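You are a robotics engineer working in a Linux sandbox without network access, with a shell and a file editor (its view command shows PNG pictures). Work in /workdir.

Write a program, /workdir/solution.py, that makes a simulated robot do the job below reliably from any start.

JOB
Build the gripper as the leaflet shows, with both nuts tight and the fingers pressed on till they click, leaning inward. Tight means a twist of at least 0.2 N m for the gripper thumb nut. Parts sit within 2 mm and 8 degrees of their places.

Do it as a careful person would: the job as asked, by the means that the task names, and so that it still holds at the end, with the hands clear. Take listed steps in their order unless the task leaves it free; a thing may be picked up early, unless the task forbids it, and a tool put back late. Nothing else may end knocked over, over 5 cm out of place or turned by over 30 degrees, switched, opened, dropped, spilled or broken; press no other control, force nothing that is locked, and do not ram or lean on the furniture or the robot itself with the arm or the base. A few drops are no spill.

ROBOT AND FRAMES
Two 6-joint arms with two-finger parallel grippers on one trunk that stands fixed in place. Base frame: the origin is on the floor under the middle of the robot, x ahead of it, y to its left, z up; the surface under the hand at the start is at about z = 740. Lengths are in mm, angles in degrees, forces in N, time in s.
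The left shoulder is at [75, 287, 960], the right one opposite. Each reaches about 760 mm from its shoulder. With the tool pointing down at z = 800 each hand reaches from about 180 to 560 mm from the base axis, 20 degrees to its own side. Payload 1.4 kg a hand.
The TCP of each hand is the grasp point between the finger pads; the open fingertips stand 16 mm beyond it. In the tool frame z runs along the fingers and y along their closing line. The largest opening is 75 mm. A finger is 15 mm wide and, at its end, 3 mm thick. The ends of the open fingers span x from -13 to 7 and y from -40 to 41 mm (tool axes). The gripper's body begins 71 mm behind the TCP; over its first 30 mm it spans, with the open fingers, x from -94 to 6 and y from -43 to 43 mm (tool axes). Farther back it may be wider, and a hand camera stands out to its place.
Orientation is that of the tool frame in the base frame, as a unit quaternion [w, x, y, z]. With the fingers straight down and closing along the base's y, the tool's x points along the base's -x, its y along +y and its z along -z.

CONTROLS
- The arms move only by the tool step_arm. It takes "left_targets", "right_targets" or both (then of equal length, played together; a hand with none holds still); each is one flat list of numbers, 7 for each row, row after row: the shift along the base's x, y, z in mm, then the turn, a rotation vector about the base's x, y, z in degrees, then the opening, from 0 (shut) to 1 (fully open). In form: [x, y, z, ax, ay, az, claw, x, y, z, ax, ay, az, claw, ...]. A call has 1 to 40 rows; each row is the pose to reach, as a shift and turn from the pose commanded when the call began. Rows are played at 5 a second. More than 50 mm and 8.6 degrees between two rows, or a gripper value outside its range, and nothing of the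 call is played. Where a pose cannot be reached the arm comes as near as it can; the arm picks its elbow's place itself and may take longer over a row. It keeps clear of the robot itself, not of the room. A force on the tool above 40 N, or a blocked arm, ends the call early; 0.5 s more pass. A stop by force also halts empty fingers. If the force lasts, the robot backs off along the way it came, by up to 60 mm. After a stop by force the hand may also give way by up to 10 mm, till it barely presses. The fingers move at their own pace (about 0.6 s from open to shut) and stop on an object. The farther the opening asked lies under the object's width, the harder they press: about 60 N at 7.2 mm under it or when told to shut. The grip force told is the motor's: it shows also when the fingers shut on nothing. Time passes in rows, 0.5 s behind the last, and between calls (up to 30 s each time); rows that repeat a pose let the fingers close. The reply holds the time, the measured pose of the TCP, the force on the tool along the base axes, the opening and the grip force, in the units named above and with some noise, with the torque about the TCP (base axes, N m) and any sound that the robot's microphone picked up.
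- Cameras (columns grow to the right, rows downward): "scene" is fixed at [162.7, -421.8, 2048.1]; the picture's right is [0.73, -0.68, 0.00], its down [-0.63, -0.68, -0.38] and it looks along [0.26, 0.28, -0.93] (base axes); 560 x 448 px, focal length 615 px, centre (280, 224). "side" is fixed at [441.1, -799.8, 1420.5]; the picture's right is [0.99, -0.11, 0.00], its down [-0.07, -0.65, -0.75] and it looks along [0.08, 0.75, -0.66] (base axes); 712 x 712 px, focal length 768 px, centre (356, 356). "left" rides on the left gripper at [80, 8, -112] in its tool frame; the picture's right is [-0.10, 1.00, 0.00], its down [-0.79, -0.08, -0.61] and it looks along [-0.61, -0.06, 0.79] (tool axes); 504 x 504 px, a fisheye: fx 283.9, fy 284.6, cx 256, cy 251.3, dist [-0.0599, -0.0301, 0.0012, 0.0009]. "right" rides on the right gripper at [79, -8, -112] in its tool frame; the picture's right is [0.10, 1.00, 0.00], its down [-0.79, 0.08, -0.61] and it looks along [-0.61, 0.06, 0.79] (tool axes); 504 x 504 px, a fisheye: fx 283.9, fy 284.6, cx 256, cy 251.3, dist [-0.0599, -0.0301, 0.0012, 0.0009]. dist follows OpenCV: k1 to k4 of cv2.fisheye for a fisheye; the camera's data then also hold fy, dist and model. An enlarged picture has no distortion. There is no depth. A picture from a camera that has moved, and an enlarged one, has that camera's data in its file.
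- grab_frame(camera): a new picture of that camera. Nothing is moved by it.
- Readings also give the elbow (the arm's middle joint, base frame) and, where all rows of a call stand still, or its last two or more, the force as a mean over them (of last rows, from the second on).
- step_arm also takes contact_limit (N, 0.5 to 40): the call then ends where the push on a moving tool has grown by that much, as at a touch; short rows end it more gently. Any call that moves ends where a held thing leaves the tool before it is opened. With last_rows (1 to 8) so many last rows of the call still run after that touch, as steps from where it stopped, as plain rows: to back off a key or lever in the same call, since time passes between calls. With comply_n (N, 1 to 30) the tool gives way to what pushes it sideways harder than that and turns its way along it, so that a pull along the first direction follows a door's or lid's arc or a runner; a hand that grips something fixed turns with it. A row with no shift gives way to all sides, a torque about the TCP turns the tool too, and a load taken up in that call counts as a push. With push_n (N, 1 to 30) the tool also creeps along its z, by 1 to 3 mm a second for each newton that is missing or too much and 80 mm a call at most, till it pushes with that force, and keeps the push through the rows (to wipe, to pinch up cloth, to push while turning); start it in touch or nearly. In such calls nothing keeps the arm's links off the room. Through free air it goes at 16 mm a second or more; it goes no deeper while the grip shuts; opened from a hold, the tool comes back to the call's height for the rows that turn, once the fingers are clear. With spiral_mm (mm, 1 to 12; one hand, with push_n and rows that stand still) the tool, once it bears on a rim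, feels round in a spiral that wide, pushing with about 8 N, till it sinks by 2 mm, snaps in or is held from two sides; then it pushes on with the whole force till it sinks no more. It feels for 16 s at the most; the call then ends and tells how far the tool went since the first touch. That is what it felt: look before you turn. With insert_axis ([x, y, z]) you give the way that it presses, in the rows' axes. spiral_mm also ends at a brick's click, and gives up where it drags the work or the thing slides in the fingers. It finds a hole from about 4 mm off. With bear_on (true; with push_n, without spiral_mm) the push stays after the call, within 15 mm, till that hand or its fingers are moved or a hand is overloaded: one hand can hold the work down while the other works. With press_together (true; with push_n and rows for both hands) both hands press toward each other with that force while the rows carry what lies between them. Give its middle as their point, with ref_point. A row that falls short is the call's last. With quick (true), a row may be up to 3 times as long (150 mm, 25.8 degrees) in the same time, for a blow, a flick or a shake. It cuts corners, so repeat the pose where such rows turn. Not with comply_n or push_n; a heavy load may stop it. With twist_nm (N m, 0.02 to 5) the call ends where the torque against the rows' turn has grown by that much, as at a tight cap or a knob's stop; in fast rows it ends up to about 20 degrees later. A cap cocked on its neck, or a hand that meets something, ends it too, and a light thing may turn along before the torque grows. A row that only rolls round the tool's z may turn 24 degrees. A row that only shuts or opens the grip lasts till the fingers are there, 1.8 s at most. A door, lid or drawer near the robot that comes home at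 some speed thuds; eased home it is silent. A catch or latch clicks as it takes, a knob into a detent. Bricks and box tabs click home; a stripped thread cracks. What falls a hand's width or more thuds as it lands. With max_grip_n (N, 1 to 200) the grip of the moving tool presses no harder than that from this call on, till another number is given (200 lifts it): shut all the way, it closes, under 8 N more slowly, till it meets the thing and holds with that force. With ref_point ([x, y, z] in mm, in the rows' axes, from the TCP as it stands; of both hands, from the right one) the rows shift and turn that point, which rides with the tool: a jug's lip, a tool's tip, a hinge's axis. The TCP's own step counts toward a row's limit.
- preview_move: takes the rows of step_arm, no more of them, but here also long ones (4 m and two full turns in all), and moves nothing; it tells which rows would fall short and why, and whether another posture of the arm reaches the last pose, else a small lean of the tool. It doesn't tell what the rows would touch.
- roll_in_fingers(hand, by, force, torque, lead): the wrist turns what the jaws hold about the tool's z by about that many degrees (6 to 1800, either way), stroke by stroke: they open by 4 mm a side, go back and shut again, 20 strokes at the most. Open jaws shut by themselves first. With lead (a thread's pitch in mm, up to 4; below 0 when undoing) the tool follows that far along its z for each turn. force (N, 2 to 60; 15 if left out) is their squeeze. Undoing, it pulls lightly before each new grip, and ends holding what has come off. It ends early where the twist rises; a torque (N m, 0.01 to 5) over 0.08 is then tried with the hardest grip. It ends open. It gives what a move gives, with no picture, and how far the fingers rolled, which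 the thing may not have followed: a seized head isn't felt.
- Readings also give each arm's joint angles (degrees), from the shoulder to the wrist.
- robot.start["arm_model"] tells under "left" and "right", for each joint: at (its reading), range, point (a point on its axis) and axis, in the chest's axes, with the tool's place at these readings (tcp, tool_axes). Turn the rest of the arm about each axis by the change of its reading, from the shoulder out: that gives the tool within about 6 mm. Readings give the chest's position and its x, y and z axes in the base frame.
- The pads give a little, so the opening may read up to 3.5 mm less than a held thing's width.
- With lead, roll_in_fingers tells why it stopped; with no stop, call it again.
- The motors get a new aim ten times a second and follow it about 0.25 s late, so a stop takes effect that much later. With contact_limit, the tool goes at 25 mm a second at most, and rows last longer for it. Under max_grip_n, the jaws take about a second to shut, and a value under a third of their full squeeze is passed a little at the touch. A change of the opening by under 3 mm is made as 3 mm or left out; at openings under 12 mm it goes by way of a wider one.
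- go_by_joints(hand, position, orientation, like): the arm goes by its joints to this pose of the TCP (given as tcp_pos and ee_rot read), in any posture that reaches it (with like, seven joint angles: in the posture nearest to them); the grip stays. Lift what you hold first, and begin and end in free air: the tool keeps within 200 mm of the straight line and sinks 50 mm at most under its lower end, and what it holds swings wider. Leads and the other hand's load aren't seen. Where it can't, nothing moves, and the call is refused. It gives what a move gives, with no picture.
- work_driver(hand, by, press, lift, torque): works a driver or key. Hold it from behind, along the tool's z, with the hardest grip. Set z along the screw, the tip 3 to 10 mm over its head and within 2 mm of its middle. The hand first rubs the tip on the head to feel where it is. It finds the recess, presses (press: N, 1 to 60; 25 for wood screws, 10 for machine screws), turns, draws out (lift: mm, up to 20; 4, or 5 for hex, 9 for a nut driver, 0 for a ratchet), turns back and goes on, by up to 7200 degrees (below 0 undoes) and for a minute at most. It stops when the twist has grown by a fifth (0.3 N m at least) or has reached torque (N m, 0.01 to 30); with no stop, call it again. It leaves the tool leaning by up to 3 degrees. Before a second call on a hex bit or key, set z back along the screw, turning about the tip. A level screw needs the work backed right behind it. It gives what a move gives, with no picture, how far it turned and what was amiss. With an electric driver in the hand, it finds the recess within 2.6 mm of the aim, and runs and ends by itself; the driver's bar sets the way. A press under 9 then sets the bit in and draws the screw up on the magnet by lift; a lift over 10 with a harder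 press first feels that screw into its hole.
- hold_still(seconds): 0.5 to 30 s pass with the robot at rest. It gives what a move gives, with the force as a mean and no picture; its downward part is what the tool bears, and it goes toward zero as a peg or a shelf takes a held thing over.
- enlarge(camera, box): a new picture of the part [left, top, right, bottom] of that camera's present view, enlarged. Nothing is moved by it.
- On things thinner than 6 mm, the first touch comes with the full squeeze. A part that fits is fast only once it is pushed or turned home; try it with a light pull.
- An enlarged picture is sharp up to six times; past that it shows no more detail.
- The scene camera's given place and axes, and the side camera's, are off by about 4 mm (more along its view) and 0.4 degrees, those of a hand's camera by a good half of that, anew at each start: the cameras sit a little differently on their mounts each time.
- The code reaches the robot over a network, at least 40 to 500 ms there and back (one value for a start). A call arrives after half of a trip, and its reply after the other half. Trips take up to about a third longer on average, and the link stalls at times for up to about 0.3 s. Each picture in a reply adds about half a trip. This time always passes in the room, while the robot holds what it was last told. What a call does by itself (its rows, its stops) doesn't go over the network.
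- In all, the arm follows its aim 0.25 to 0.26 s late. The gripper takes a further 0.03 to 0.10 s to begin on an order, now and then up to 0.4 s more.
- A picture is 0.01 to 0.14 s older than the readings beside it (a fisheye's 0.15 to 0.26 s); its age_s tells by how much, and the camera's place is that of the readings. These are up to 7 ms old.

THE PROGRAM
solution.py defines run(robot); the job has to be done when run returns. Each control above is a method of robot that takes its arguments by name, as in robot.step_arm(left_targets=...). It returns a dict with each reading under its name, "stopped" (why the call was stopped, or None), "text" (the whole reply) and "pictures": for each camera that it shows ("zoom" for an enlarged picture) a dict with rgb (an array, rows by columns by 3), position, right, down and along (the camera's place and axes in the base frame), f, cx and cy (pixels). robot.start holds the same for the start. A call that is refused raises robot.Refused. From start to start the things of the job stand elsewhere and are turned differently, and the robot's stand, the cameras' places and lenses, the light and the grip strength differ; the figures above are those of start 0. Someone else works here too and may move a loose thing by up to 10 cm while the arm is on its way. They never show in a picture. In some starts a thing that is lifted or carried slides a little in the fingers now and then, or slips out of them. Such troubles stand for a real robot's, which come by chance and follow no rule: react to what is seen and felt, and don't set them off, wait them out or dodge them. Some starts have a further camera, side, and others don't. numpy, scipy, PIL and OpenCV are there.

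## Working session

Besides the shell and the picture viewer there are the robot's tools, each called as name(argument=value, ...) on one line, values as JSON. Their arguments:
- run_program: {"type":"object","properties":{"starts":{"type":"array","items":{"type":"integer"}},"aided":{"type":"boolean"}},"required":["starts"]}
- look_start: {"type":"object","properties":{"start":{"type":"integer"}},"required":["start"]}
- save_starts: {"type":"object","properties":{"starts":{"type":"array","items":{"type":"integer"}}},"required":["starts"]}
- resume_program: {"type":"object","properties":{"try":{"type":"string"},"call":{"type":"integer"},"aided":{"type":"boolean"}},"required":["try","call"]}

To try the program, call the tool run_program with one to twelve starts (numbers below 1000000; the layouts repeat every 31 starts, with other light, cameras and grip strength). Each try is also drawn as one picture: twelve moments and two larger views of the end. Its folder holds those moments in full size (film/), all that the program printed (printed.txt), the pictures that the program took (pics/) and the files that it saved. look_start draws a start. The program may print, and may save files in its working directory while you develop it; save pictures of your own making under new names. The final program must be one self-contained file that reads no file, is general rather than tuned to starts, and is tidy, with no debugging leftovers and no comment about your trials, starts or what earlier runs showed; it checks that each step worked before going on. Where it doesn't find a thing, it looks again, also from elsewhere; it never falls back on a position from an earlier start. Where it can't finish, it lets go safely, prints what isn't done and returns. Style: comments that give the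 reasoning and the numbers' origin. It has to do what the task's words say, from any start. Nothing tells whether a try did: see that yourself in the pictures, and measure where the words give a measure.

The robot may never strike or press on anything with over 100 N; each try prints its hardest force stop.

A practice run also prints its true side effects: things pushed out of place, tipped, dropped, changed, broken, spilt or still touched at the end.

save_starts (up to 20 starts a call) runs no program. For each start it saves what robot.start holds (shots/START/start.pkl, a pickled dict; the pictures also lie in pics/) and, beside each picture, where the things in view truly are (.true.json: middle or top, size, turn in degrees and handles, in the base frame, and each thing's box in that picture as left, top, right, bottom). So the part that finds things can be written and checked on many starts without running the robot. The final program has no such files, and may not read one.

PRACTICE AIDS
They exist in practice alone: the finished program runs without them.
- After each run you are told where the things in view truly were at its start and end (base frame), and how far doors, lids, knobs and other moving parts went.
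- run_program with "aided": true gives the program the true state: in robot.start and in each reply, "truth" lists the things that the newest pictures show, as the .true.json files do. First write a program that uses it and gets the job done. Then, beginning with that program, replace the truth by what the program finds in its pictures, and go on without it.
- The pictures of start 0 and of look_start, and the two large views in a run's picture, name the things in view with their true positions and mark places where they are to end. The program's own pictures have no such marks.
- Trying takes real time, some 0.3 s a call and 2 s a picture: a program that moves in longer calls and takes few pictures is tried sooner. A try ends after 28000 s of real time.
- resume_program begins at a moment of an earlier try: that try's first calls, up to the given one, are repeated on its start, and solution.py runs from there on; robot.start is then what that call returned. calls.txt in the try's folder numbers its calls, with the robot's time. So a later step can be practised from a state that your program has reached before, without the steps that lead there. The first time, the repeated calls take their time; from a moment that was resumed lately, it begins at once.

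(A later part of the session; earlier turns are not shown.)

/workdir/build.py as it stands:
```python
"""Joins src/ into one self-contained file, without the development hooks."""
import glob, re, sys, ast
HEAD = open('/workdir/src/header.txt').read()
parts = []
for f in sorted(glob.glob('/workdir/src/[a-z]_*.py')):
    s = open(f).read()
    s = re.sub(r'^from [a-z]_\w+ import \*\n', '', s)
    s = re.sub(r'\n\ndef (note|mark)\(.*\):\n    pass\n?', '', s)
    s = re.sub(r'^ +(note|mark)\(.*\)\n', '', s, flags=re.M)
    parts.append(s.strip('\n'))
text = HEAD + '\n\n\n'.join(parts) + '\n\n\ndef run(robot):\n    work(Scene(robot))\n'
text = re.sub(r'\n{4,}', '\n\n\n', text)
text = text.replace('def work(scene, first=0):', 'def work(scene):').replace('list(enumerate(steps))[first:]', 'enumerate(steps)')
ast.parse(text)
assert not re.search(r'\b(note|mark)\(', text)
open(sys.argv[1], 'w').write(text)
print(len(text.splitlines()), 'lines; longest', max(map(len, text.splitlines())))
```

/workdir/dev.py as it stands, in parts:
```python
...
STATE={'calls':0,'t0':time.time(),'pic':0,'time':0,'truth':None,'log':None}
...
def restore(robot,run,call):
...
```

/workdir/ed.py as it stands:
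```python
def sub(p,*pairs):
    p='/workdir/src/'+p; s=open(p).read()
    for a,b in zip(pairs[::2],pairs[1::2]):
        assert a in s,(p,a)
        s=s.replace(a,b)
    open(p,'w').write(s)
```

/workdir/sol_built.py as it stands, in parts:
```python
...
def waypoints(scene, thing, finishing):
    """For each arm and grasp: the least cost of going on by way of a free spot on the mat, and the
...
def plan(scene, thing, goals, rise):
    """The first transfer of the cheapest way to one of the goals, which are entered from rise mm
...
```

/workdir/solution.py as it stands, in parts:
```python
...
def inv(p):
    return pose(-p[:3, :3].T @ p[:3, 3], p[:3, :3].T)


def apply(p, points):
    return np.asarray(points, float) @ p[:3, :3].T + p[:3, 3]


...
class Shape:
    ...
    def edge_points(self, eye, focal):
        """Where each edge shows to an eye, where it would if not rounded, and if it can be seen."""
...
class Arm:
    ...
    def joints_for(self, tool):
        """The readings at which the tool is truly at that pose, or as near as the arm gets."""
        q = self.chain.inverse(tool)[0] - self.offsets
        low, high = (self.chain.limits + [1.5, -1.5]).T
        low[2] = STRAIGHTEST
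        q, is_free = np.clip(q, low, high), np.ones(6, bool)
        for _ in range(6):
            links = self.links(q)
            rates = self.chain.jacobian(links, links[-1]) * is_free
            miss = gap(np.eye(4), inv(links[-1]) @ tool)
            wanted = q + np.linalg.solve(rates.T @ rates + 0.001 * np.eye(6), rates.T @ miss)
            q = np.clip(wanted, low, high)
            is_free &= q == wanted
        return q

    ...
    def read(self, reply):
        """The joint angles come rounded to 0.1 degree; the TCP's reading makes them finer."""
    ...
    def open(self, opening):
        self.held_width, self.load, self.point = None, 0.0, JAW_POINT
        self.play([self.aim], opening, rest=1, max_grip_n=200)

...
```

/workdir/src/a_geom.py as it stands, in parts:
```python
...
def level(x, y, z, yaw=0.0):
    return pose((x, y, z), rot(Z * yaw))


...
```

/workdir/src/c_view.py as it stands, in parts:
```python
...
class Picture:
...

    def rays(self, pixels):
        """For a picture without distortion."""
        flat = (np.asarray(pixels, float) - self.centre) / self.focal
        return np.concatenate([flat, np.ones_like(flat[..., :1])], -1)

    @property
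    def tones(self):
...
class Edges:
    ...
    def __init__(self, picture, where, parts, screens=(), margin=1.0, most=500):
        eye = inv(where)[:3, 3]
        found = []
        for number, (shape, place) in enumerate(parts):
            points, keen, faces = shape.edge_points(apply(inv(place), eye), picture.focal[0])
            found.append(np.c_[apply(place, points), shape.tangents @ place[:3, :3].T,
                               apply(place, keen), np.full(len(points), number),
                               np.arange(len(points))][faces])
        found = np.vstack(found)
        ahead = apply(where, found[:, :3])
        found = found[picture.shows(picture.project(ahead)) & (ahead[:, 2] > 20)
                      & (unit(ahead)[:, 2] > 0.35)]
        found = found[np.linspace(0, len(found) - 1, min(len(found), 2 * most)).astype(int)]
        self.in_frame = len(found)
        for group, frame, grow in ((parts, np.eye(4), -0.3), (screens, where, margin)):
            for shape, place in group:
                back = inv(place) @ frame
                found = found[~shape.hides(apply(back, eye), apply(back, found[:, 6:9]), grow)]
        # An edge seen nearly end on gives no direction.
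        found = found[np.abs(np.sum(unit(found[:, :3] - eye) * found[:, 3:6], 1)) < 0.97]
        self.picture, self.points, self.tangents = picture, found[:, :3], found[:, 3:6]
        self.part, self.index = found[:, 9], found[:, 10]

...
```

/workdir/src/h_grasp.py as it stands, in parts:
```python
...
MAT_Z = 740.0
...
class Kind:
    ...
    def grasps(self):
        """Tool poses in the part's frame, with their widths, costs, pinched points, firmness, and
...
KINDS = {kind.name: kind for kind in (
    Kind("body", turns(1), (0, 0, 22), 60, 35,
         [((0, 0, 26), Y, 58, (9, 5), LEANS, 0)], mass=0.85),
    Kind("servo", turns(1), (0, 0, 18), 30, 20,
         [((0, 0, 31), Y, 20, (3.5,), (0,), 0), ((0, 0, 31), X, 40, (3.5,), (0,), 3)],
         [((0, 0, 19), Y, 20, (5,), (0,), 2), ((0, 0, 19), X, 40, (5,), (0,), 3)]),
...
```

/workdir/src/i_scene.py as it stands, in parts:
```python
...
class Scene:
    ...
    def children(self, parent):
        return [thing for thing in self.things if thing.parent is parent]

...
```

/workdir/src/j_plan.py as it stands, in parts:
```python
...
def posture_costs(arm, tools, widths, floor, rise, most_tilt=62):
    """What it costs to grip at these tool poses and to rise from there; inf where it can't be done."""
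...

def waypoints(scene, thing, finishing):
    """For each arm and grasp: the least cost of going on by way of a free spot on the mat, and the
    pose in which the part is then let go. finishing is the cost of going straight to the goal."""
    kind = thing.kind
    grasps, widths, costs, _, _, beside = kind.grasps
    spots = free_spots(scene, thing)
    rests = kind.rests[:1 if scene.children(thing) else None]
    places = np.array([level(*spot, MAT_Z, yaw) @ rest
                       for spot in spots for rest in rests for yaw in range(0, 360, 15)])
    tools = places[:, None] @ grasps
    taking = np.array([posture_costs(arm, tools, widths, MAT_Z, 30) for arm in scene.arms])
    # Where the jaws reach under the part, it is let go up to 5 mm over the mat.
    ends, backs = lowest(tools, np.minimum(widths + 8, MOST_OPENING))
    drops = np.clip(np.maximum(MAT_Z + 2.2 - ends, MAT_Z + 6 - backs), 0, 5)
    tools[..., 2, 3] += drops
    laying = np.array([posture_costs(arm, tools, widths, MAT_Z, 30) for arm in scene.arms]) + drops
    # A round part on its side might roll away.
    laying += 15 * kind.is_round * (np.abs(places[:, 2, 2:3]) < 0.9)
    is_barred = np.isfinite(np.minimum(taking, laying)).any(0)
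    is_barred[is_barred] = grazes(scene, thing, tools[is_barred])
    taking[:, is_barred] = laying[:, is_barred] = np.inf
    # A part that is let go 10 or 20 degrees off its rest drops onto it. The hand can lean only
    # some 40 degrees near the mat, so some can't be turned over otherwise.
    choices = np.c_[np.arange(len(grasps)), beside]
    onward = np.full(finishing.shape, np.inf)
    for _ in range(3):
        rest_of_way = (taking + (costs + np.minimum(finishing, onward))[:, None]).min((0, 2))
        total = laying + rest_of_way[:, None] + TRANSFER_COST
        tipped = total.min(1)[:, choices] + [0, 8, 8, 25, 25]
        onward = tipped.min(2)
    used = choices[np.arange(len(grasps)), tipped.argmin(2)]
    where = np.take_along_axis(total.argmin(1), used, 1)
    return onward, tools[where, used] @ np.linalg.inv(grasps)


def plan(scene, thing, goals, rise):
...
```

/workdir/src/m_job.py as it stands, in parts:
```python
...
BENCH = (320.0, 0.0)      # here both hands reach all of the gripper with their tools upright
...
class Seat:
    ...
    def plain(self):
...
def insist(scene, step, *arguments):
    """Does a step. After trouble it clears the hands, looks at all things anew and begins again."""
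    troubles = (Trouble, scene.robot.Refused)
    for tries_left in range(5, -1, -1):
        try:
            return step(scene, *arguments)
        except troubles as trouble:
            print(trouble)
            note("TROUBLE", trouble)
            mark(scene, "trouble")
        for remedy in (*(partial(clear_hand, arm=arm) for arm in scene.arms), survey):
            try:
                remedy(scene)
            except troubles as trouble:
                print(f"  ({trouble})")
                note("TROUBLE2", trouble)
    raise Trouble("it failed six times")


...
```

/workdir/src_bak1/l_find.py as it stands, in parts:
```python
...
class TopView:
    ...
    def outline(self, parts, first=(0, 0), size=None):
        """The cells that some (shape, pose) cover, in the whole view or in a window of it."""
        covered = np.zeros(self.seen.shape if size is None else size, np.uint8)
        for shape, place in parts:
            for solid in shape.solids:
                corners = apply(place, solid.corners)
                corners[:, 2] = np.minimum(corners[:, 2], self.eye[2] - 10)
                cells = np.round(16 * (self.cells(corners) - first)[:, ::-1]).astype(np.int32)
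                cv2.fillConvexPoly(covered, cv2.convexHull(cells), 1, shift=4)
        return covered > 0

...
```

```bash
cd /workdir; grep -n "rays(\|in_frame" *.py src/*.py | grep -v "^solution.py" | cut -c1-120 | head; cat > /tmp/e1.py <<'EOF'
from ed import sub
sub('c_view.py', '''    def rays(self, pixels):
        """For a picture without distortion."""
        flat = (np.asarray(pixels, float) - self.centre) / self.focal
        return np.concatenate([flat, np.ones_like(flat[..., :1])], -1)

''', '', '''        self.in_frame = len(found)
''', '')
sub('m_job.py', '''    for tries_left in range(5, -1, -1):
        try:
            return step''', '''    for _ in range(6):
        try:
            return step''')
EOF
PYTHONPATH=/workdir python /tmp/e1.py; grep -n "\.part\b\|\.index\b" src/c_view.py src/i_scene.py src/l_find.py src/k_skill.py
```

```text
an28.py:12:    m=(r>1.7*g)&(r>80); ys,xs=np.nonzero(m); ray=unit(pic.rays([xs.mean(),ys.mean()]))
an28.py:26:    if v[2]: G=np.stack(np.broadcast_arrays(us[None],np.sign(eye[1])*10.5,zs[:,None]),-1)
an28.py:27:    else: G=np.stack(np.broadcast_arrays(np.sign(eye[0])*6.55,us[None],zs[:,None]),-1)
dims6.py:16:    pc,w=V[i]; cam=P@inv(w); r=pc.rays(np.array(pts)*pc.size[0]/450)@cam[:3,:3].T
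sol_built.py:339:    def rays(self, pixels):
sol_built.py:412:        self.in_frame = len(found)
sol_built.py:2105:def guess_trays(onlooker, middle=None):
sol_built.py:2314:def find_trays(scene):
sol_built.py:2317:            for tray, place in zip(scene.trays, guess_trays(onlooker, scene.middle)):
sol_built.py:2333:    find_trays(scene)
src/c_view.py:109:        self.part, self.index = found[:, 9], found[:, 10]
src/k_skill.py:250:        hidden = [seat.mate for seat in scene.seats.values() if seat.name == "finger" and seat.part]
```

```bash
cd /workdir; cat > /tmp/e1.py <<'EOF'
from ed import sub
sub('c_view.py', '''        for number, (shape, place) in enumerate(parts):
            points, keen, faces = shape.edge_points(apply(inv(place), eye), picture.focal[0])
            found.append(np.c_[apply(place, points), shape.tangents @ place[:3, :3].T,
                               apply(place, keen), np.full(len(points), number),
                               np.arange(len(points))][faces])
''', '''        for shape, place in parts:
            points, keen, faces = shape.edge_points(apply(inv(place), eye), picture.focal[0])
            found.append(np.c_[apply(place, points), shape.tangents @ place[:3, :3].T, apply(place, keen)][faces])
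''', '''        self.part, self.index = found[:, 9], found[:, 10]
''', '')
EOF
PYTHONPATH=/workdir python /tmp/e1.py; python rs.py 039_start1061 1621 1624 2>&1 | cut -c1-220 | grep -v "  m[0-9]"; python build.py solution.py; python -c "
import importlib.util,time
t=time.time()
s=importlib.util.spec_from_file_location('s','/workdir/solution.py'); m=importlib.util.module_from_spec(s); s.loader.exec_module(m); print('ok',time.time()-t)
import re,builtins,ast
src=open('/workdir/solution.py').read(); T=ast.parse(src)
import symtable
def walk(t):
    for sy in t.get_symbols():
        if sy.is_global() and sy.is_referenced() and not hasattr(m,sy.get_name()) and not hasattr(builtins,sy.get_name()): print('undefined',sy.get_name(),t.get_name())
    for c in t.get_children(): walk(c)
walk(symtable.symtable(src,'s','exec'))
names=[n.name for n in T.body if isinstance(n,(ast.FunctionDef,ast.ClassDef))]+[x.id for n in T.body if isinstance(n,ast.Assign) for tg in n.targets for x in ast.walk(tg) if isinstance(x,ast.Name)]
print('dups',{n for n in names if names.count(n)>1})
"; tail -32 solution.py; cp solution.py sol_built_v1.py
```

```text
1624 t1747 r0 RUN [25.30 25.55 25.75 25.63 25.47] best 25.50 0.54 stay 0.55
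0.5310885906219482 [('slider', np.float64(25.1)), ('slider', np.float64(-25.4)), ('finger', np.float64(-25.7)), ('finger', np.float64(25.4)), ('tip', np.float64(17.2))]
2905 lines; longest 117
ok 0.9501340389251709
undefined x top
undefined sizes top
undefined side top
undefined y top
undefined z top
undefined axis top
undefined width top
undefined kind top
undefined shape top
undefined place top
dups set()
            except troubles as trouble:
                print(f"  ({trouble})")
    raise Trouble("it failed six times")


def park_both(scene):
    for arm in scene.arms:
        park(scene, arm)


def agenda(scene):
    for name, count, *how in STEPS:
        for side in (1, -1)[:count]:
            scene.seats.setdefault((name, side), Seat(scene, side, name, *how))
    return ([("finding the parts", get_ready)]
            + [(f"{name} {1 + (side < 0)}", mount, seat) for (name, side), seat in scene.seats.items()]
            + [("centring the sliders", centre_fingers, scene.seats["tip", -1]), ("parking the hands", park_both)])


def work(scene):
    steps = agenda(scene)
    for number, (label, *step) in enumerate(steps):
        try:
            insist(scene, *step)
        except Trouble:
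            print("Not done:", ", ".join(label for label, *_ in steps[number:-1]))
            return
    print("The gripper is built.")


def run(robot):
    work(Scene(robot))
```

run_program(starts=[1077,1080,1083,2046,3011,4520])

```text
start 1077: the program ran to its end; ended at 2005 s after 1759 calls; force stops 0; side effects: none; picture: runs/040_start1077/film.png
truly, at the start (base frame, mm): gripper body middle [540.0, 18.0, 784.0], turned -79.0 degrees; servo motor middle [539.0, 168.0, 770.0], turned 163.0 degrees; guide frame middle [618.0, 245.0, 752.0], turned -90.0 degrees; brass pinion middle [540.0, 263.0, 749.0], turned -92.0 degrees; slotted cover middle [626.0, -247.0, 755.0], turned -91.0 degrees; brass spacer middle [545.0, 325.0, 750.0], turned -90.0 degrees; toothed slider middle [479.0, 266.0, 759.0], turned -90.0 degrees; rubber fingertip middle [481.0, -340.0, 757.0], turned 54.0 degrees; brass spacer middle [477.0, 325.0, 750.0], turned -90.0 degrees; toothed slider middle [479.0, 178.0, 759.0], turned -90.0 degrees; rubber fingertip middle [478.0, -230.0, 757.0], turned 11.0 degrees; gripper thumb nut middle [549.0, -321.0, 751.0], turned -91.0 degrees; gripper finger middle [571.0, -162.0, 754.0], turned 65.0 degrees; gripper thumb nut middle [501.0, -289.0, 751.0], turned 109.0 degrees; gripper finger middle [504.0, -180.0, 754.0], turned 158.0 degrees; gripper drive tray middle [550.0, 245.0, 746.0], turned -90.0 degrees
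truly, at the end (base frame, mm): gripper body middle [321.0, 2.0, 784.0], turned -92.0 degrees; servo motor middle [321.0, 12.0, 782.0], turned -92.0 degrees; guide frame middle [322.0, 3.0, 801.0], turned -92.0 degrees; brass pinion middle [321.0, 2.0, 803.0], turned -161.0 degrees; slotted cover middle [322.0, 2.0, 812.0], turned 88.0 degrees; brass spacer middle [319.0, -64.0, 786.0], turned 113.0 degrees; toothed slider middle [315.0, 7.0, 814.0], turned 87.0 degrees; rubber fingertip middle [322.0, 21.0, 865.0], turned 87.0 degrees; brass spacer middle [324.0, 68.0, 786.0], turned -56.0 degrees; toothed slider middle [329.0, -3.0, 814.0], turned -92.0 degrees; rubber fingertip middle [321.0, -17.0, 865.0], turned 88.0 degrees; gripper thumb nut middle [318.0, -64.0, 822.0], turned -27.0 degrees; gripper finger middle [322.0, 26.0, 844.0], turned 87.0 degrees; gripper thumb nut middle [324.0, 68.0, 822.0], turned -104.0 degrees; gripper finger middle [321.0, -22.0, 844.0], turned -92.0 degrees; gripper finger tray middle [554.0, -246.0, 746.0], turned -91.0 degrees
The gripper is built.

start 1080: the program ran to its end; ended at 1931 s after 1680 calls; force stops 0; side effects: none; picture: runs/040_start1080/film.png
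truly, at the start (base frame, mm): gripper body middle [544.0, -105.0, 784.0], turned -162.0 degrees; servo motor middle [531.0, 97.0, 770.0], turned -104.0 degrees; guide frame middle [618.0, 145.0, 752.0], turned -90.0 degrees; brass pinion middle [529.0, 167.0, 749.0], turned 39.0 degrees; slotted cover middle [622.0, -345.0, 755.0], turned -90.0 degrees; brass spacer middle [545.0, 225.0, 750.0], turned -90.0 degrees; toothed slider middle [479.0, 166.0, 759.0], turned -90.0 degrees; rubber fingertip middle [495.0, -284.0, 757.0], turned 131.0 degrees; brass spacer middle [477.0, 225.0, 750.0], turned -90.0 degrees; toothed slider middle [479.0, 78.0, 759.0], turned -90.0 degrees; rubber fingertip middle [529.0, -355.0, 757.0], turned 94.0 degrees; gripper thumb nut middle [553.0, -404.0, 751.0], turned -102.0 degrees; gripper finger middle [531.0, -303.0, 754.0], turned -81.0 degrees; gripper thumb nut middle [536.0, -249.0, 751.0], turned -83.0 degrees; gripper finger middle [454.0, -267.0, 754.0], turned 177.0 degrees; gripper drive tray middle [550.0, 145.0, 746.0], turned -90.0 degrees
truly, at the end (base frame, mm): gripper body middle [313.0, 7.0, 784.0], turned -96.0 degrees; servo motor middle [314.0, 17.0, 782.0], turned -96.0 degrees; guide frame middle [313.0, 8.0, 801.0], turned 83.0 degrees; brass pinion middle [313.0, 7.0, 803.0], turned -56.0 degrees; slotted cover middle [313.0, 7.0, 812.0], turned 83.0 degrees; brass spacer middle [320.0, 73.0, 786.0], turned 112.0 degrees; toothed slider middle [319.0, 2.0, 814.0], turned -96.0 degrees; rubber fingertip middle [315.0, 26.0, 865.0], turned -98.0 degrees; brass spacer middle [306.0, -58.0, 786.0], turned -67.0 degrees; toothed slider middle [306.0, 13.0, 814.0], turned 83.0 degrees; rubber fingertip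 middle [311.0, -11.0, 865.0], turned 84.0 degrees; gripper thumb nut middle [305.0, -58.0, 822.0], turned -64.0 degrees; gripper finger middle [316.0, 31.0, 844.0], turned 82.0 degrees; gripper thumb nut middle [320.0, 73.0, 822.0], turned -44.0 degrees; gripper finger middle [310.0, -17.0, 844.0], turned -96.0 degrees; gripper drive tray middle [550.0, 145.0, 746.0], turned -90.0 degrees
The gripper is built.

start 1083: the program ran to its end; ended at 2041 s after 1806 calls; force stops 0; side effects: none; picture: runs/040_start1083/film.png
truly, at the start (base frame, mm): gripper body middle [525.0, -102.0, 784.0], turned -26.0 degrees; servo motor middle [536.0, 117.0, 770.0], turned 72.0 degrees; guide frame middle [618.0, 145.0, 752.0], turned -90.0 degrees; brass pinion middle [546.0, 172.0, 749.0], turned 139.0 degrees; slotted cover middle [622.0, -345.0, 755.0], turned -90.0 degrees; brass spacer middle [545.0, 225.0, 750.0], turned -90.0 degrees; toothed slider middle [479.0, 166.0, 759.0], turned -90.0 degrees; rubber fingertip middle [538.0, -321.0, 757.0], turned -177.0 degrees; brass spacer middle [477.0, 225.0, 750.0], turned -90.0 degrees; toothed slider middle [479.0, 78.0, 759.0], turned -90.0 degrees; rubber fingertip middle [436.0, -282.0, 757.0], turned -180.0 degrees; gripper thumb nut middle [545.0, -420.0, 751.0], turned -90.0 degrees; gripper finger middle [536.0, -362.0, 754.0], turned 143.0 degrees; gripper thumb nut middle [477.0, -420.0, 751.0], turned -90.0 degrees; gripper finger middle [543.0, -263.0, 754.0], turned -145.0 degrees; gripper drive tray middle [550.0, 145.0, 746.0], turned -90.0 degrees
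truly, at the end (base frame, mm): gripper body middle [314.0, -17.0, 784.0], turned 58.0 degrees; servo motor middle [308.0, -25.0, 782.0], turned 58.0 degrees; guide frame middle [314.0, -17.0, 801.0], turned -122.0 degrees; brass pinion middle [313.0, -17.0, 803.0], turned 15.0 degrees; slotted cover middle [314.0, -17.0, 812.0], turned -122.0 degrees; brass spacer middle [279.0, -73.0, 786.0], turned -166.0 degrees; toothed slider middle [309.0, -10.0, 814.0], turned 58.0 degrees; rubber fingertip middle [304.0, -32.0, 865.0], turned -121.0 degrees; brass spacer middle [349.0, 39.0, 786.0], turned -147.0 degrees; toothed slider middle [317.0, -23.0, 814.0], turned -121.0 degrees; rubber fingertip middle [323.0, -2.0, 865.0], turned -122.0 degrees; gripper thumb nut middle [279.0, -73.0, 822.0], turned -48.0 degrees; gripper finger middle [301.0, -37.0, 844.0], turned -121.0 degrees; gripper thumb nut middle [348.0, 39.0, 822.0], turned -46.0 degrees; gripper finger middle [326.0, 2.0, 844.0], turned 58.0 degrees; gripper drive tray middle [550.0, 145.0, 746.0], turned -90.0 degrees
the nut isn't where it was
The gripper is built.

start 2046: the program did not end by itself; ended at 391 s after 391 calls; force stops 0; side effects: none; picture: runs/040_start2046/film.png
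truly, at the start (base frame, mm): gripper body middle [520.0, -96.0, 784.0], turned -83.0 degrees; servo motor middle [548.0, 89.0, 770.0], turned -91.0 degrees; guide frame middle [622.0, 153.0, 752.0], turned -91.0 degrees; brass pinion middle [530.0, 170.0, 749.0], turned 75.0 degrees; slotted cover middle [622.0, -345.0, 755.0], turned -90.0 degrees; brass spacer middle [551.0, 234.0, 750.0], turned -91.0 degrees; toothed slider middle [484.0, 177.0, 759.0], turned -91.0 degrees; rubber fingertip middle [474.0, -381.0, 757.0], turned -96.0 degrees; brass spacer middle [483.0, 236.0, 750.0], turned -91.0 degrees; toothed slider middle [482.0, 89.0, 759.0], turned -91.0 degrees; rubber fingertip middle [542.0, -350.0, 757.0], turned 145.0 degrees; gripper thumb nut middle [519.0, -390.0, 751.0], turned 5.0 degrees; gripper finger middle [545.0, -277.0, 772.0], turned -90.0 degrees; gripper thumb nut middle [531.0, -434.0, 751.0], turned 12.0 degrees; gripper finger middle [480.0, -266.0, 754.0], turned 22.0 degrees; gripper drive tray middle [555.0, 154.0, 746.0], turned -91.0 degrees
truly, at the end (base frame, mm): gripper body middle [321.0, -8.0, 784.0], turned 90.0 degrees; servo motor middle [321.0, -17.0, 782.0], turned 90.0 degrees; guide frame middle [622.0, 153.0, 752.0], turned -91.0 degrees; brass pinion middle [530.0, 170.0, 749.0], turned 75.0 degrees; slotted cover middle [622.0, -345.0, 755.0], turned -90.0 degrees; brass spacer middle [322.0, -74.0, 786.0], turned -150.0 degrees; toothed slider middle [484.0, 177.0, 759.0], turned -91.0 degrees; rubber fingertip middle [474.0, -381.0, 757.0], turned -96.0 degrees; brass spacer middle [321.0, 58.0, 786.0], turned -106.0 degrees; toothed slider middle [482.0, 89.0, 759.0], turned -91.0 degrees; rubber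 fingertip middle [542.0, -350.0, 757.0], turned 145.0 degrees; gripper thumb nut middle [519.0, -390.0, 751.0], turned 5.0 degrees; gripper finger middle [545.0, -277.0, 772.0], turned -90.0 degrees; gripper thumb nut middle [531.0, -434.0, 751.0], turned 12.0 degrees; gripper finger middle [480.0, -266.0, 754.0], turned 22.0 degrees; gripper drive tray middle [555.0, 154.0, 746.0], turned -91.0 degrees
the left arm was stopped: stopped in row 16 (left hand): the arm was blocked; the commanded pose is now the measured one
  (the left arm was stopped: stopped in row 6 (left hand): the arm was blocked; the commanded pose is now the measured one)
the left arm was stopped: stopped in row 6 (left hand): the arm was blocked (forearm on something outside); the commanded pose is now the measured one
  (the left arm was stopped: stopped in row 7 (left hand): the arm was blocked (forearm on something outside); the commanded pose is now the measured one)

start 3011: the program ran to its end; ended at 2039 s after 1616 calls; force stops 0; side effects: none; picture: runs/040_start3011/film.png
truly, at the start (base frame, mm): gripper body middle [548.0, -17.0, 784.0], turned 56.0 degrees; servo motor middle [548.0, 176.0, 770.0], turned -91.0 degrees; guide frame middle [622.0, 239.0, 752.0], turned -91.0 degrees; brass pinion middle [540.0, 276.0, 749.0], turned 36.0 degrees; slotted cover middle [622.0, -245.0, 755.0], turned -90.0 degrees; brass spacer middle [551.0, 321.0, 750.0], turned -91.0 degrees; toothed slider middle [484.0, 263.0, 759.0], turned -91.0 degrees; rubber fingertip middle [533.0, -139.0, 757.0], turned 116.0 degrees; brass spacer middle [483.0, 322.0, 750.0], turned -91.0 degrees; toothed slider middle [482.0, 175.0, 759.0], turned -91.0 degrees;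 rubber fingertip middle [440.0, -187.0, 757.0], turned 145.0 degrees; gripper thumb nut middle [538.0, -284.0, 751.0], turned 84.0 degrees; gripper finger middle [524.0, -192.0, 754.0], turned -123.0 degrees; gripper thumb nut middle [477.0, -320.0, 751.0], turned -90.0 degrees; gripper finger middle [477.0, -177.0, 772.0], turned -90.0 degrees; gripper finger tray middle [550.0, -245.0, 746.0], turned -90.0 degrees
truly, at the end (base frame, mm): gripper body middle [317.0, 2.0, 784.0], turned 87.0 degrees; servo motor middle [316.0, -8.0, 782.0], turned 87.0 degrees; guide frame middle [317.0, 2.0, 801.0], turned -93.0 degrees; brass pinion middle [316.0, 2.0, 803.0], turned -31.0 degrees; slotted cover middle [316.0, 2.0, 812.0], turned 87.0 degrees; brass spacer middle [313.0, -63.0, 786.0], turned 162.0 degrees; toothed slider middle [324.0, -3.0, 814.0], turned -94.0 degrees; rubber fingertip middle [318.0, 20.0, 865.0], turned 86.0 degrees; brass spacer middle [321.0, 68.0, 786.0], turned -122.0 degrees; toothed slider middle [310.0, 7.0, 814.0], turned 86.0 degrees; rubber fingertip middle [316.0, -16.0, 865.0], turned -93.0 degrees; gripper thumb nut middle [320.0, 68.0, 822.0], turned -174.0 degrees; gripper finger middle [316.0, -22.0, 844.0], turned -94.0 degrees; gripper thumb nut middle [313.0, -64.0, 822.0], turned 23.0 degrees; gripper finger middle [318.0, 26.0, 844.0], turned 86.0 degrees; gripper drive tray middle [554.0, 241.0, 746.0], turned -91.0 degrees
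The gripper is built.

start 4520: the program ran to its end; ended at 2216 s after 1694 calls; force stops 0; side effects: none; picture: runs/040_start4520/film.png
truly, at the start (base frame, mm): gripper body middle [460.0, -115.0, 784.0], turned 69.0 degrees; servo motor middle [545.0, 80.0, 770.0], turned -90.0 degrees; guide frame middle [618.0, 145.0, 752.0], turned -90.0 degrees; brass pinion middle [553.0, 164.0, 749.0], turned -180.0 degrees; slotted cover middle [622.0, -345.0, 755.0], turned -90.0 degrees; brass spacer middle [545.0, 225.0, 750.0], turned -90.0 degrees; toothed slider middle [479.0, 166.0, 759.0], turned -90.0 degrees; rubber fingertip middle [441.0, -298.0, 757.0], turned 153.0 degrees; brass spacer middle [477.0, 225.0, 750.0], turned -90.0 degrees; toothed slider middle [479.0, 78.0, 759.0], turned -90.0 degrees; rubber fingertip middle [530.0, -331.0, 757.0], turned -65.0 degrees; gripper thumb nut middle [537.0, -407.0, 751.0], turned 179.0 degrees; gripper finger middle [548.0, -260.0, 754.0], turned -38.0 degrees; gripper thumb nut middle [492.0, -443.0, 751.0], turned 0.0 degrees; gripper finger middle [477.0, -277.0, 772.0], turned -90.0 degrees; gripper drive tray middle [550.0, 145.0, 746.0], turned -90.0 degrees
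truly, at the end (base frame, mm): gripper body middle [296.0, -4.0, 784.0], turned 47.0 degrees; servo motor middle [289.0, -11.0, 782.0], turned 47.0 degrees; guide frame middle [296.0, -4.0, 801.0], turned -133.0 degrees; brass pinion middle [296.0, -3.0, 803.0], turned -107.0 degrees; slotted cover middle [296.0, -4.0, 812.0], turned 47.0 degrees; brass spacer middle [251.0, -52.0, 786.0], turned 12.0 degrees; toothed slider middle [293.0, 3.0, 814.0], turned 46.0 degrees; rubber fingertip middle [284.0, -16.0, 865.0], turned -132.0 degrees; brass spacer middle [341.0, 45.0, 786.0], turned 154.0 degrees; toothed slider middle [298.0, -10.0, 814.0], turned -132.0 degrees; rubber fingertip middle [308.0, 8.0, 865.0], turned 46.0 degrees; gripper thumb nut middle [251.0, -52.0, 822.0], turned -164.0 degrees; gripper finger middle [280.0, -20.0, 844.0], turned -132.0 degrees; gripper thumb nut middle [341.0, 44.0, 822.0], turned 19.0 degrees; gripper finger middle [312.0, 13.0, 844.0], turned 46.0 degrees; gripper drive tray middle [550.0, 145.0, 746.0], turned -90.0 degrees
the slider isn't where it was
The gripper is built.
```

```bash
cd /workdir; ls runs/040_start2046; cat runs/040_start2046/printed.txt; tail -32 runs/040_start2046/calls.txt | cut -c1-260
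```

```text
calls.txt
film
film.png
pics
printed.txt
solution.py
the left arm was stopped: stopped in row 16 (left hand): the arm was blocked; the commanded pose is now the measured one
  (the left arm was stopped: stopped in row 6 (left hand): the arm was blocked; the commanded pose is now the measured one)
the left arm was stopped: stopped in row 6 (left hand): the arm was blocked (forearm on something outside); the commanded pose is now the measured one
  (the left arm was stopped: stopped in row 7 (left hand): the arm was blocked (forearm on something outside); the commanded pose is now the measured one)
360 366.6 s step_arm
361 367.4 s step_arm
362 368.2 s step_arm
363 369.0 s step_arm
364 369.8 s step_arm
365 370.6 s step_arm
366 371.4 s step_arm
367 372.2 s step_arm
368 373.0 s step_arm
369 373.8 s step_arm
370 374.6 s step_arm
371 375.4 s step_arm
372 376.2 s step_arm
373 377.0 s step_arm
374 377.8 s step_arm
375 378.6 s step_arm
376 379.3 s step_arm
377 380.1 s step_arm
378 380.9 s step_arm
379 381.8 s step_arm
380 382.6 s step_arm
381 383.6 s hold_still
382 383.7 s enlarge
383 384.8 s step_arm
384 386.0 s step_arm
385 386.8 s step_arm
386 387.6 s step_arm
387 388.4 s step_arm
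388 389.2 s step_arm
389 390.3 s hold_still
390 390.4 s enlarge
391 390.6 s enlarge
```

View /workdir/runs/040_start2046/film.png

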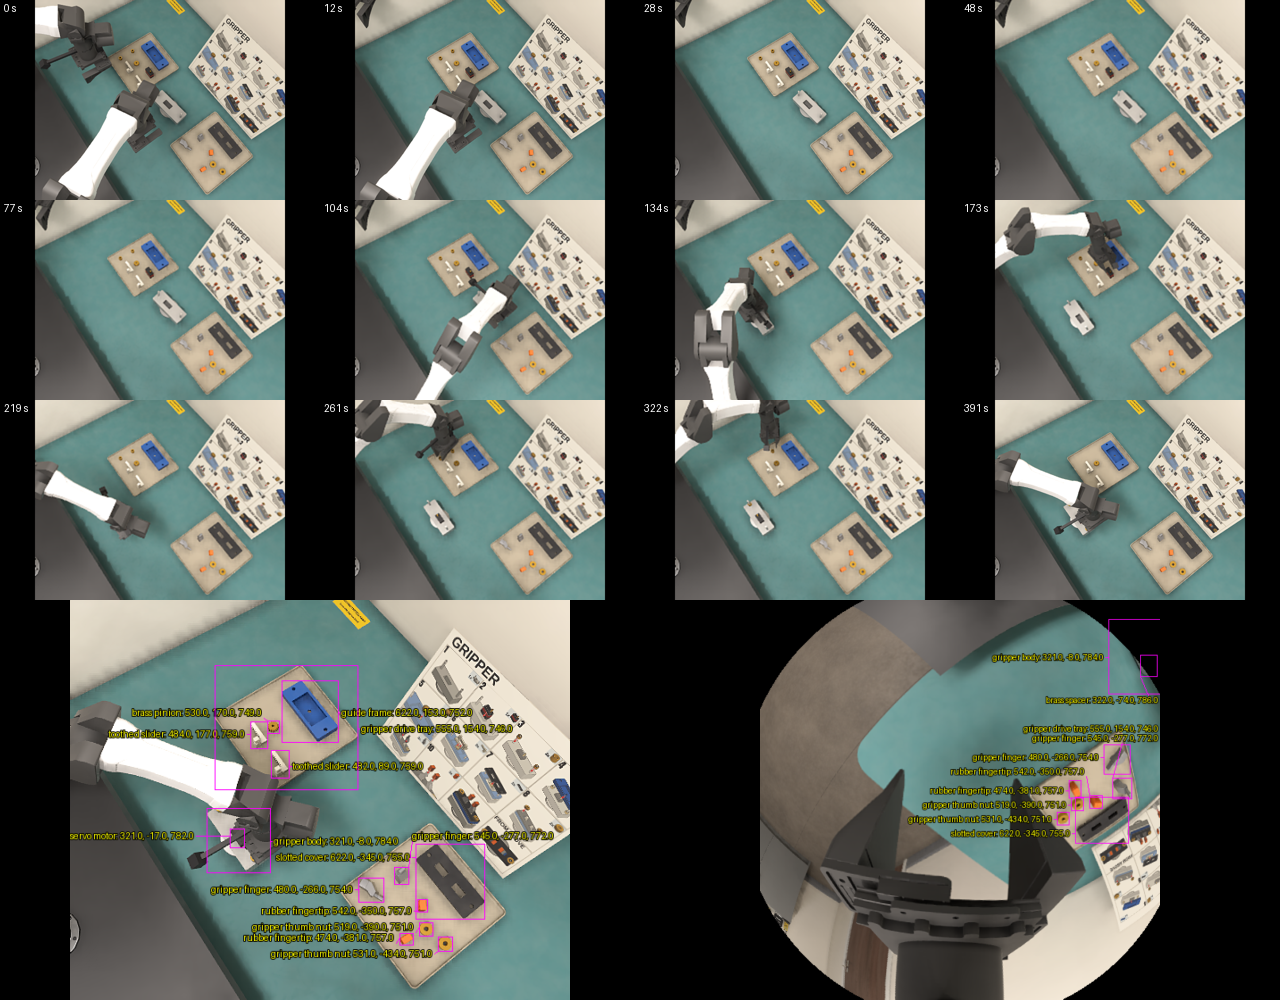

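```bash
cd /workdir; free -m; nproc; cat /sys/fs/cgroup/memory.max /sys/fs/cgroup/memory.peak /sys/fs/cgroup/memory.events 2>/dev/null; dmesg 2>/dev/null | tail -5; ls -la --time-style=full-iso runs/040_start2046 runs/040_start2046/pics | tail -8;  ls -la --time-style=full-iso runs/040_start2046 | head; grep -v "step_arm$\|enlarge$\|hold_still$" runs/040_start2046/calls.txt | head -30; head -50 runs/040_start2046/calls.txt | tr '\n' ';'
```

```text
               total        used        free      shared  buff/cache   available
Mem:            3984         388        2791          13        1055        3596
Swap:              0           0           0
2
-rw-r--r-- 1 agent agent    194 1970-01-01 00:00:00.000000000 +0000 389_zoom.json
-rw-r--r-- 1 agent agent 271544 1970-01-01 00:00:00.000000000 +0000 389_zoom.png
-rw-r--r-- 1 agent agent    195 1970-01-01 00:00:00.000000000 +0000 419_zoom.json
-rw-r--r-- 1 agent agent 275101 1970-01-01 00:00:00.000000000 +0000 419_zoom.png
-rw-r--r-- 1 agent agent    193 1970-01-01 00:00:00.000000000 +0000 427_zoom.json
-rw-r--r-- 1 agent agent 272313 1970-01-01 00:00:00.000000000 +0000 427_zoom.png
-rw-r--r-- 1 agent agent    195 1970-01-01 00:00:00.000000000 +0000 428_zoom.json
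-rw-r--r-- 1 agent agent 271557 1970-01-01 00:00:00.000000000 +0000 428_zoom.png
total 1472
drwxr-xr-x  4 agent agent    4096 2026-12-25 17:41:55.675708547 +0000 .
drwxr-xr-x 99 agent agent    4096 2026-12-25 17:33:38.575687580 +0000 ..
-rw-r--r--  1 agent agent    8044 1970-01-01 00:00:00.000000000 +0000 calls.txt
drwxr-xr-x  2 agent agent    4096 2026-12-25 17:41:55.635708545 +0000 film
-rw-r--r--  1 agent agent 1327621 1970-01-01 00:00:00.000000000 +0000 film.png
drwxr-xr-x  2 agent agent    4096 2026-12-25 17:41:04.761880897 +0000 pics
-rw-r--r--  1 agent agent     551 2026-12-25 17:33:30.171687225 +0000 printed.txt
-rw-r--r--  1 agent agent  145264 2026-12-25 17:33:15.947405865 +0000 solution.py
1 0.1 s grab_frame
9 10.1 s go_by_joints
11 11.9 s grab_frame
12 12.8 s go_by_joints
20 20.6 s go_by_joints
22 22.6 s grab_frame
24 27.6 s grab_frame
27 28.4 s grab_frame
60 58.9 s go_by_joints
63 65.1 s grab_frame
66 69.5 s grab_frame
73 82.3 s grab_frame
76 86.8 s grab_frame
1 0.1 s grab_frame;2 3.9 s step_arm;3 4.9 s step_arm;4 5.7 s step_arm;5 6.5 s step_arm;6 7.5 s step_arm;7 8.3 s step_arm;8 9.1 s step_arm;9 10.1 s go_by_joints;10 11.8 s step_arm;11 11.9 s grab_frame;12 12.8 s go_by_joints;13 14.6 s step_arm;14 15.6 s step_arm;15 16.4 s step_arm;16 17.2 s step_arm;17 18.2 s step_arm;18 19.0 s step_arm;19 19.8 s step_arm;20 20.6 s go_by_joints;21 22.4 s step_arm;22 22.6 s grab_frame;23 27.5 s step_arm;24 27.6 s grab_frame;25 27.9 s enlarge;26 28.1 s enlarge;27 28.4 s grab_frame;28 28.6 s enlarge;29 28.9 s enlarge;30 29.0 s enlarge;31 29.1 s enlarge;32 29.3 s enlarge;33 29.4 s enlarge;34 29.5 s enlarge;35 29.6 s enlarge;36 29.8 s enlarge;37 29.9 s enlarge;38 30.1 s enlarge;39 30.2 s enlarge;40 32.6 s enlarge;41 34.3 s enlarge;42 36.0 s enlarge;43 38.4 s enlarge;44 40.9 s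 enlarge;45 42.4 s enlarge;46 44.7 s enlarge;47 47.8 s enlarge;48 48.5 s enlarge;49 49.5 s enlarge;50 50.1 s enlarge;
```

```bash
cd /workdir; grep "CHECKPOINT.*step" runs/039_start1060/log.txt; cat > mem1.py <<'EOF'
from dev import *
import resource, tracemalloc
run=sys.argv[1]
import re
cks=[(int(l.split()[0]),l.split('CHECKPOINT')[1].strip()) for l in open('/workdir/runs/%s/log.txt'%run) if 'CHECKPOINT' in l and ' step ' in l]
STATE['log']=open('/dev/null','w')
tracemalloc.start()
for c,label in cks:
    name=label.split()[3]
    if name not in KINDS: continue
    sc=restore(None,run,c)
    seat=[s for s in sc.seats.values() if not s.is_done][0]
    if seat.name=='servo': 
        tracemalloc.reset_peak(); t=time.time(); plan(sc,sc.body,[level(*BENCH, MAT_Z, yaw) for yaw in (90, -90)],10); print('body',tracemalloc.get_traced_memory()[1]/1e6,time.time()-t,len(KINDS['body'].grasps[0])); continue
    th=[t for t in sc.children(None) if t.name==seat.name][0]
    tracemalloc.reset_peak(); t=time.time()
    goals=[seat.plain@a for a in seat.alikes]
    p=plan(sc,th,goals,seat.entry); a=tracemalloc.get_traced_memory()[1]/1e6; t1=time.time()-t
    tracemalloc.reset_peak(); t=time.time()
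    waypoints(sc,th,np.zeros((2,len(th.kind.grasps[0]))))
    print(name,'plan MB %.0f s %.1f'%(a,t1),'waypoints MB %.0f s %.1f'%(tracemalloc.get_traced_memory()[1]/1e6,time.time()-t),'grasps',len(th.kind.grasps[0]),'rests',len(th.kind.rests),'rss',resource.getrusage(resource.RUSAGE_SELF).ru_maxrss/1e3,flush=True)
EOF
python mem1.py 039_start1060
```

```text
0 t0 r0 CHECKPOINT 0 step 0 finding the parts
49 t67 r123 CHECKPOINT 49 step 1 servo 1
195 t214 r315 CHECKPOINT 195 step 2 spacer 1
329 t339 r455 CHECKPOINT 329 step 3 spacer 2
404 t416 r518 CHECKPOINT 404 step 4 frame 1
530 t558 r654 CHECKPOINT 530 step 5 pinion 1
596 t626 r719 CHECKPOINT 596 step 6 slider 1
674 t711 r854 CHECKPOINT 674 step 7 slider 2
747 t784 r982 CHECKPOINT 747 step 8 cover 1
869 t923 r1130 CHECKPOINT 869 step 9 nut 1
1043 t1188 r1474 CHECKPOINT 1043 step 10 nut 2
1221 t1445 r1892 CHECKPOINT 1221 step 11 finger 1
1302 t1526 r2009 CHECKPOINT 1302 step 12 finger 2
1488 t1722 r2225 CHECKPOINT 1488 step 13 tip 1
1575 t1809 r2373 CHECKPOINT 1575 step 14 tip 2
1671 t1900 r2539 CHECKPOINT 1671 step 15 centring the sliders
1702 t1934 r2570 CHECKPOINT 1702 step 16 parking the hands
body 5.123941 1.8768818378448486 112
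spacer plan MB 33 s 2.5 waypoints MB 177 s 0.8 grasps 288 rests 2 rss 290.768
spacer plan MB 38 s 3.9 waypoints MB 181 s 0.7 grasps 288 rests 2 rss 295.46
frame plan MB 1179 s 11.3 waypoints MB 1178 s 4.1 grasps 1344 rests 3 rss 1262.0
pinion plan MB 20 s 1.1 waypoints MB 96 s 0.3 grasps 144 rests 2 rss 1262.0
slider plan MB 17 s 0.3 waypoints MB 258 s 0.8 grasps 208 rests 4 rss 1262.0
slider plan MB 21 s 0.1 waypoints MB 263 s 0.8 grasps 208 rests 4 rss 1262.0
cover plan MB 975 s 10.4 waypoints MB 974 s 3.5 grasps 1652 rests 2 rss 1262.0
nut plan MB 26 s 0.2 waypoints MB 145 s 0.5 grasps 144 rests 3 rss 1262.0
nut plan MB 30 s 0.1 waypoints MB 149 s 0.5 grasps 144 rests 3 rss 1262.0
finger plan MB 29 s 0.6 waypoints MB 647 s 2.4 grasps 426 rests 5 rss 1262.0
finger plan MB 651 s 2.8 waypoints MB 651 s 2.4 grasps 426 rests 5 rss 1262.0
tip plan MB 37 s 0.6 waypoints MB 774 s 3.3 grasps 648 rests 4 rss 1262.0
tip plan MB 28 s 0.1 waypoints MB 779 s 3.3 grasps 648 rests 4 rss 1262.0
```

```bash
cd /workdir; cat > /tmp/e1.py <<'EOF'
from ed import sub
sub('j_plan.py', '''def waypoints(scene, thing, finishing):
    """For each arm and grasp: the least cost of going on by way of a free spot on the mat, and the
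    pose in which the part is then let go. finishing is the cost of going straight to the goal."""
    kind = thing.kind
    grasps, widths, costs, _, _, beside = kind.grasps
    spots = free_spots(scene, thing)
    rests = kind.rests[:1 if scene.children(thing) else None]
    places = np.array([level(*spot, MAT_Z, yaw) @ rest
                       for spot in spots for rest in rests for yaw in range(0, 360, 15)])
    tools = places[:, None] @ grasps
    taking = np.array([posture_costs(arm, tools, widths, MAT_Z, 30) for arm in scene.arms])
''', '''def mat_costs(scene, thing, places):
    """For each arm, place on the mat and grasp: the costs of taking the part from there and of
    laying it there, and from how high it is then let go."""
    kind = thing.kind
    grasps, widths, *_ = kind.grasps
    tools = places[:, None] @ grasps
    taking = np.array([posture_costs(arm, tools, widths, MAT_Z, 30) for arm in scene.arms])
''', '''    taking[:, is_barred] = laying[:, is_barred] = np.inf
''', '''    taking[:, is_barred] = laying[:, is_barred] = np.inf
    return taking, laying, drops


def waypoints(scene, thing, finishing):
    """For each arm and grasp: the least cost of going on by way of a free spot on the mat, and the
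    pose in which the part is then let go. finishing is the cost of going straight to the goal."""
    grasps, _, costs, _, _, beside = thing.kind.grasps
    rests = thing.kind.rests[:1 if scene.children(thing) else None]
    places = np.array([level(*spot, MAT_Z, yaw) @ rest
                       for spot in free_spots(scene, thing) for rest in rests for yaw in range(0, 360, 15)])
    # All places at once would take a gigabyte.
    batches = [mat_costs(scene, thing, batch) for batch in np.split(places, len(places) // 12)]
    taking, laying, drops = (np.concatenate(column, -2) for column in zip(*batches))
''', '''    return onward, tools[where, used] @ np.linalg.inv(grasps)
''', '''    tools = places[where] @ grasps[used]
    tools[..., 2, 3] += drops[where, used]
    return onward, tools @ np.linalg.inv(grasps)
''')
EOF
PYTHONPATH=/workdir python /tmp/e1.py; python mem1.py 039_start1060; cat > /tmp/cmp.py <<'EOF'
import sys; sys.path.insert(0,'/workdir')
from dev import *
import sol_built_v1 as old
STATE['log']=open('/dev/null','w')
for c in (404,1302):
    sc=restore(None,'039_start1060',c)
    seat=[s for s in sc.seats.values() if not s.is_done][0]
    th=[t for t in sc.children(None) if t.name==seat.name][0]
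    fin=np.random.default_rng(0).uniform(0,300,(2,len(th.kind.grasps[0])))
    a=waypoints(sc,th,fin); b=old.waypoints(sc,th,fin)
    print(np.allclose(a[0],b[0]),np.allclose(a[1],b[1]))
EOF
python /tmp/cmp.py
```

```text
body 5.124073 1.745133876800537 112
spacer plan MB 33 s 2.4 waypoints MB 20 s 1.0 grasps 288 rests 2 rss 133.304
spacer plan MB 38 s 3.9 waypoints MB 25 s 0.9 grasps 288 rests 2 rss 137.66
frame plan MB 84 s 8.9 waypoints MB 84 s 3.0 grasps 1344 rests 3 rss 186.936
pinion plan MB 20 s 1.2 waypoints MB 17 s 0.8 grasps 144 rests 2 rss 186.936
slider plan MB 17 s 0.4 waypoints MB 32 s 1.7 grasps 208 rests 4 rss 186.936
slider plan MB 21 s 0.1 waypoints MB 37 s 1.7 grasps 208 rests 4 rss 186.936
cover plan MB 78 s 7.9 waypoints MB 77 s 2.8 grasps 1652 rests 2 rss 186.936
nut plan MB 26 s 0.2 waypoints MB 27 s 1.2 grasps 144 rests 3 rss 186.936
nut plan MB 30 s 0.1 waypoints MB 32 s 1.2 grasps 144 rests 3 rss 186.936
finger plan MB 29 s 0.6 waypoints MB 68 s 3.0 grasps 426 rests 5 rss 186.936
finger plan MB 73 s 3.3 waypoints MB 73 s 3.0 grasps 426 rests 5 rss 186.936
tip plan MB 37 s 0.6 waypoints MB 70 s 3.3 grasps 648 rests 4 rss 186.936
tip plan MB 28 s 0.1 waypoints MB 75 s 3.2 grasps 648 rests 4 rss 186.936
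True True
True True
```

look_start(start=2046)

```text
time_s: 0.0
left_tcp_pos: [306.6, 134.0, 973.9]
left_ee_rot: [0.003, 0.001, 1.0, -0.004]
left_wrist_force: [-0.6, 0.2, 0.1]
left_wrist_torque: [0.01, 0.0, 0.0]
left_width: 74.9
left_gripper_force: 0.1
left_joint angles: [29.6, 13.3, 0.0, 91.0, 75.2, 89.8, 29.5]
left_elbow: [130.0, 260.1, 1217.0]
right_tcp_pos: [300.2, -146.2, 973.4]
right_ee_rot: [0.001, -0.001, 1.0, 0.006]
right_wrist_force: [-0.4, 0.4, 1.1]
right_wrist_torque: [0.05, 0.0, 0.03]
right_width: 74.9
right_gripper_force: 0.1
right_joint angles: [28.1, 10.7, 0.0, 94.4, 74.5, 89.5, 28.1]
right_elbow: [120.9, -267.1, 1218.9]
chest position: [0.1, -0.0, 959.8]
chest axes: [[1.0, 0.0004, 0.0], [-0.0004, 1.0, 0.0], [0.0, 0.0, 1.0]]
pictures: runs/041_start2046/pics/000_scene.png, runs/041_start2046/pics/000_right.png, runs/041_start2046/pics/000_left.png, runs/041_start2046/pics/000_side.png
```

View /workdir/runs/041_start2046/pics/000_side.png

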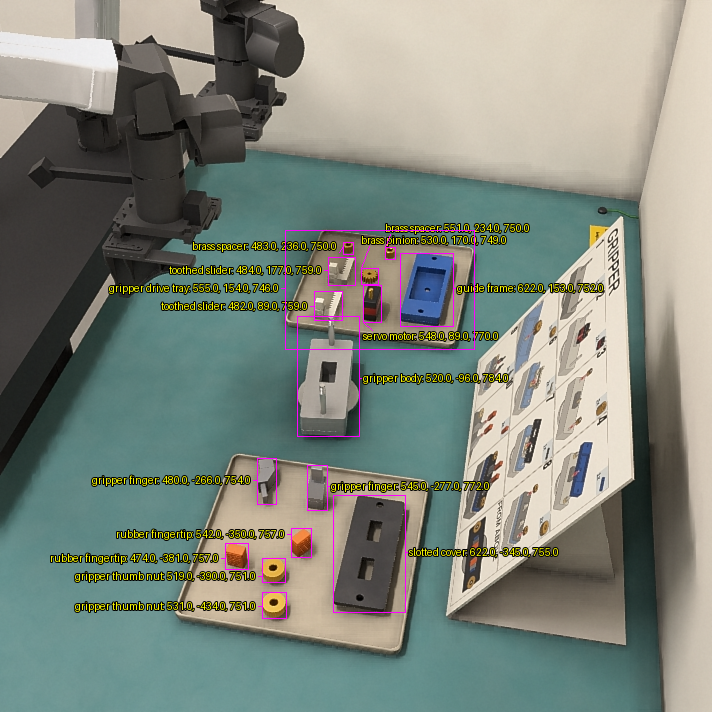

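```bash
cd /workdir; ls runs/040_start2046/pics | head -40 | tr '\n' ' '; ls runs/040_start2046/film; python - <<'EOF'
from dev import *
import json
for f in ('runs/040_start2046/pics/001_scene','runs/041_start2046/pics/000_scene'):
    try: print(open(f+'.json').read())
    except Exception as e: print(e)
EOF
```

```text
000_left.json 000_left.png 000_right.json 000_right.png 000_scene.json 000_scene.png 000_side.json 000_side.png 001_scene.json 001_scene.png 013_scene.json 013_scene.png 026_scene.json 026_scene.png 028_scene.json 028_scene.png 029_zoom.json 029_zoom.png 030_zoom.json 030_zoom.png 031_side.json 031_side.png 032_zoom.json 032_zoom.png 033_zoom.json 033_zoom.png 034_zoom.json 034_zoom.png 035_zoom.json 035_zoom.png 036_zoom.json 036_zoom.png 037_zoom.json 037_zoom.png 038_zoom.json 038_zoom.png 039_zoom.json 039_zoom.png 040_zoom.json 040_zoom.png 00_0s.png
01_12s.png
02_28s.png
03_48s.png
04_77s.png
05_104s.png
06_134s.png
07_173s.png
08_219s.png
09_261s.png
10_322s.png
11_391s.png
{"position": [309.9, -321.6, 1738.7], "right": [0.8059, -0.592, 0.0], "down": [-0.558, -0.7595, -0.3344], "along": [0.1979, 0.2695, -0.9424], "f": 531.1, "cx": 280.0, "cy": 224.0, "age_s": 0.022}
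{"position": [309.9, -321.6, 1738.7], "right": [0.8059, -0.592, 0.0], "down": [-0.558, -0.7595, -0.3344], "along": [0.1979, 0.2695, -0.9424], "f": 531.1, "cx": 280.0, "cy": 224.0, "age_s": 0.042}
```

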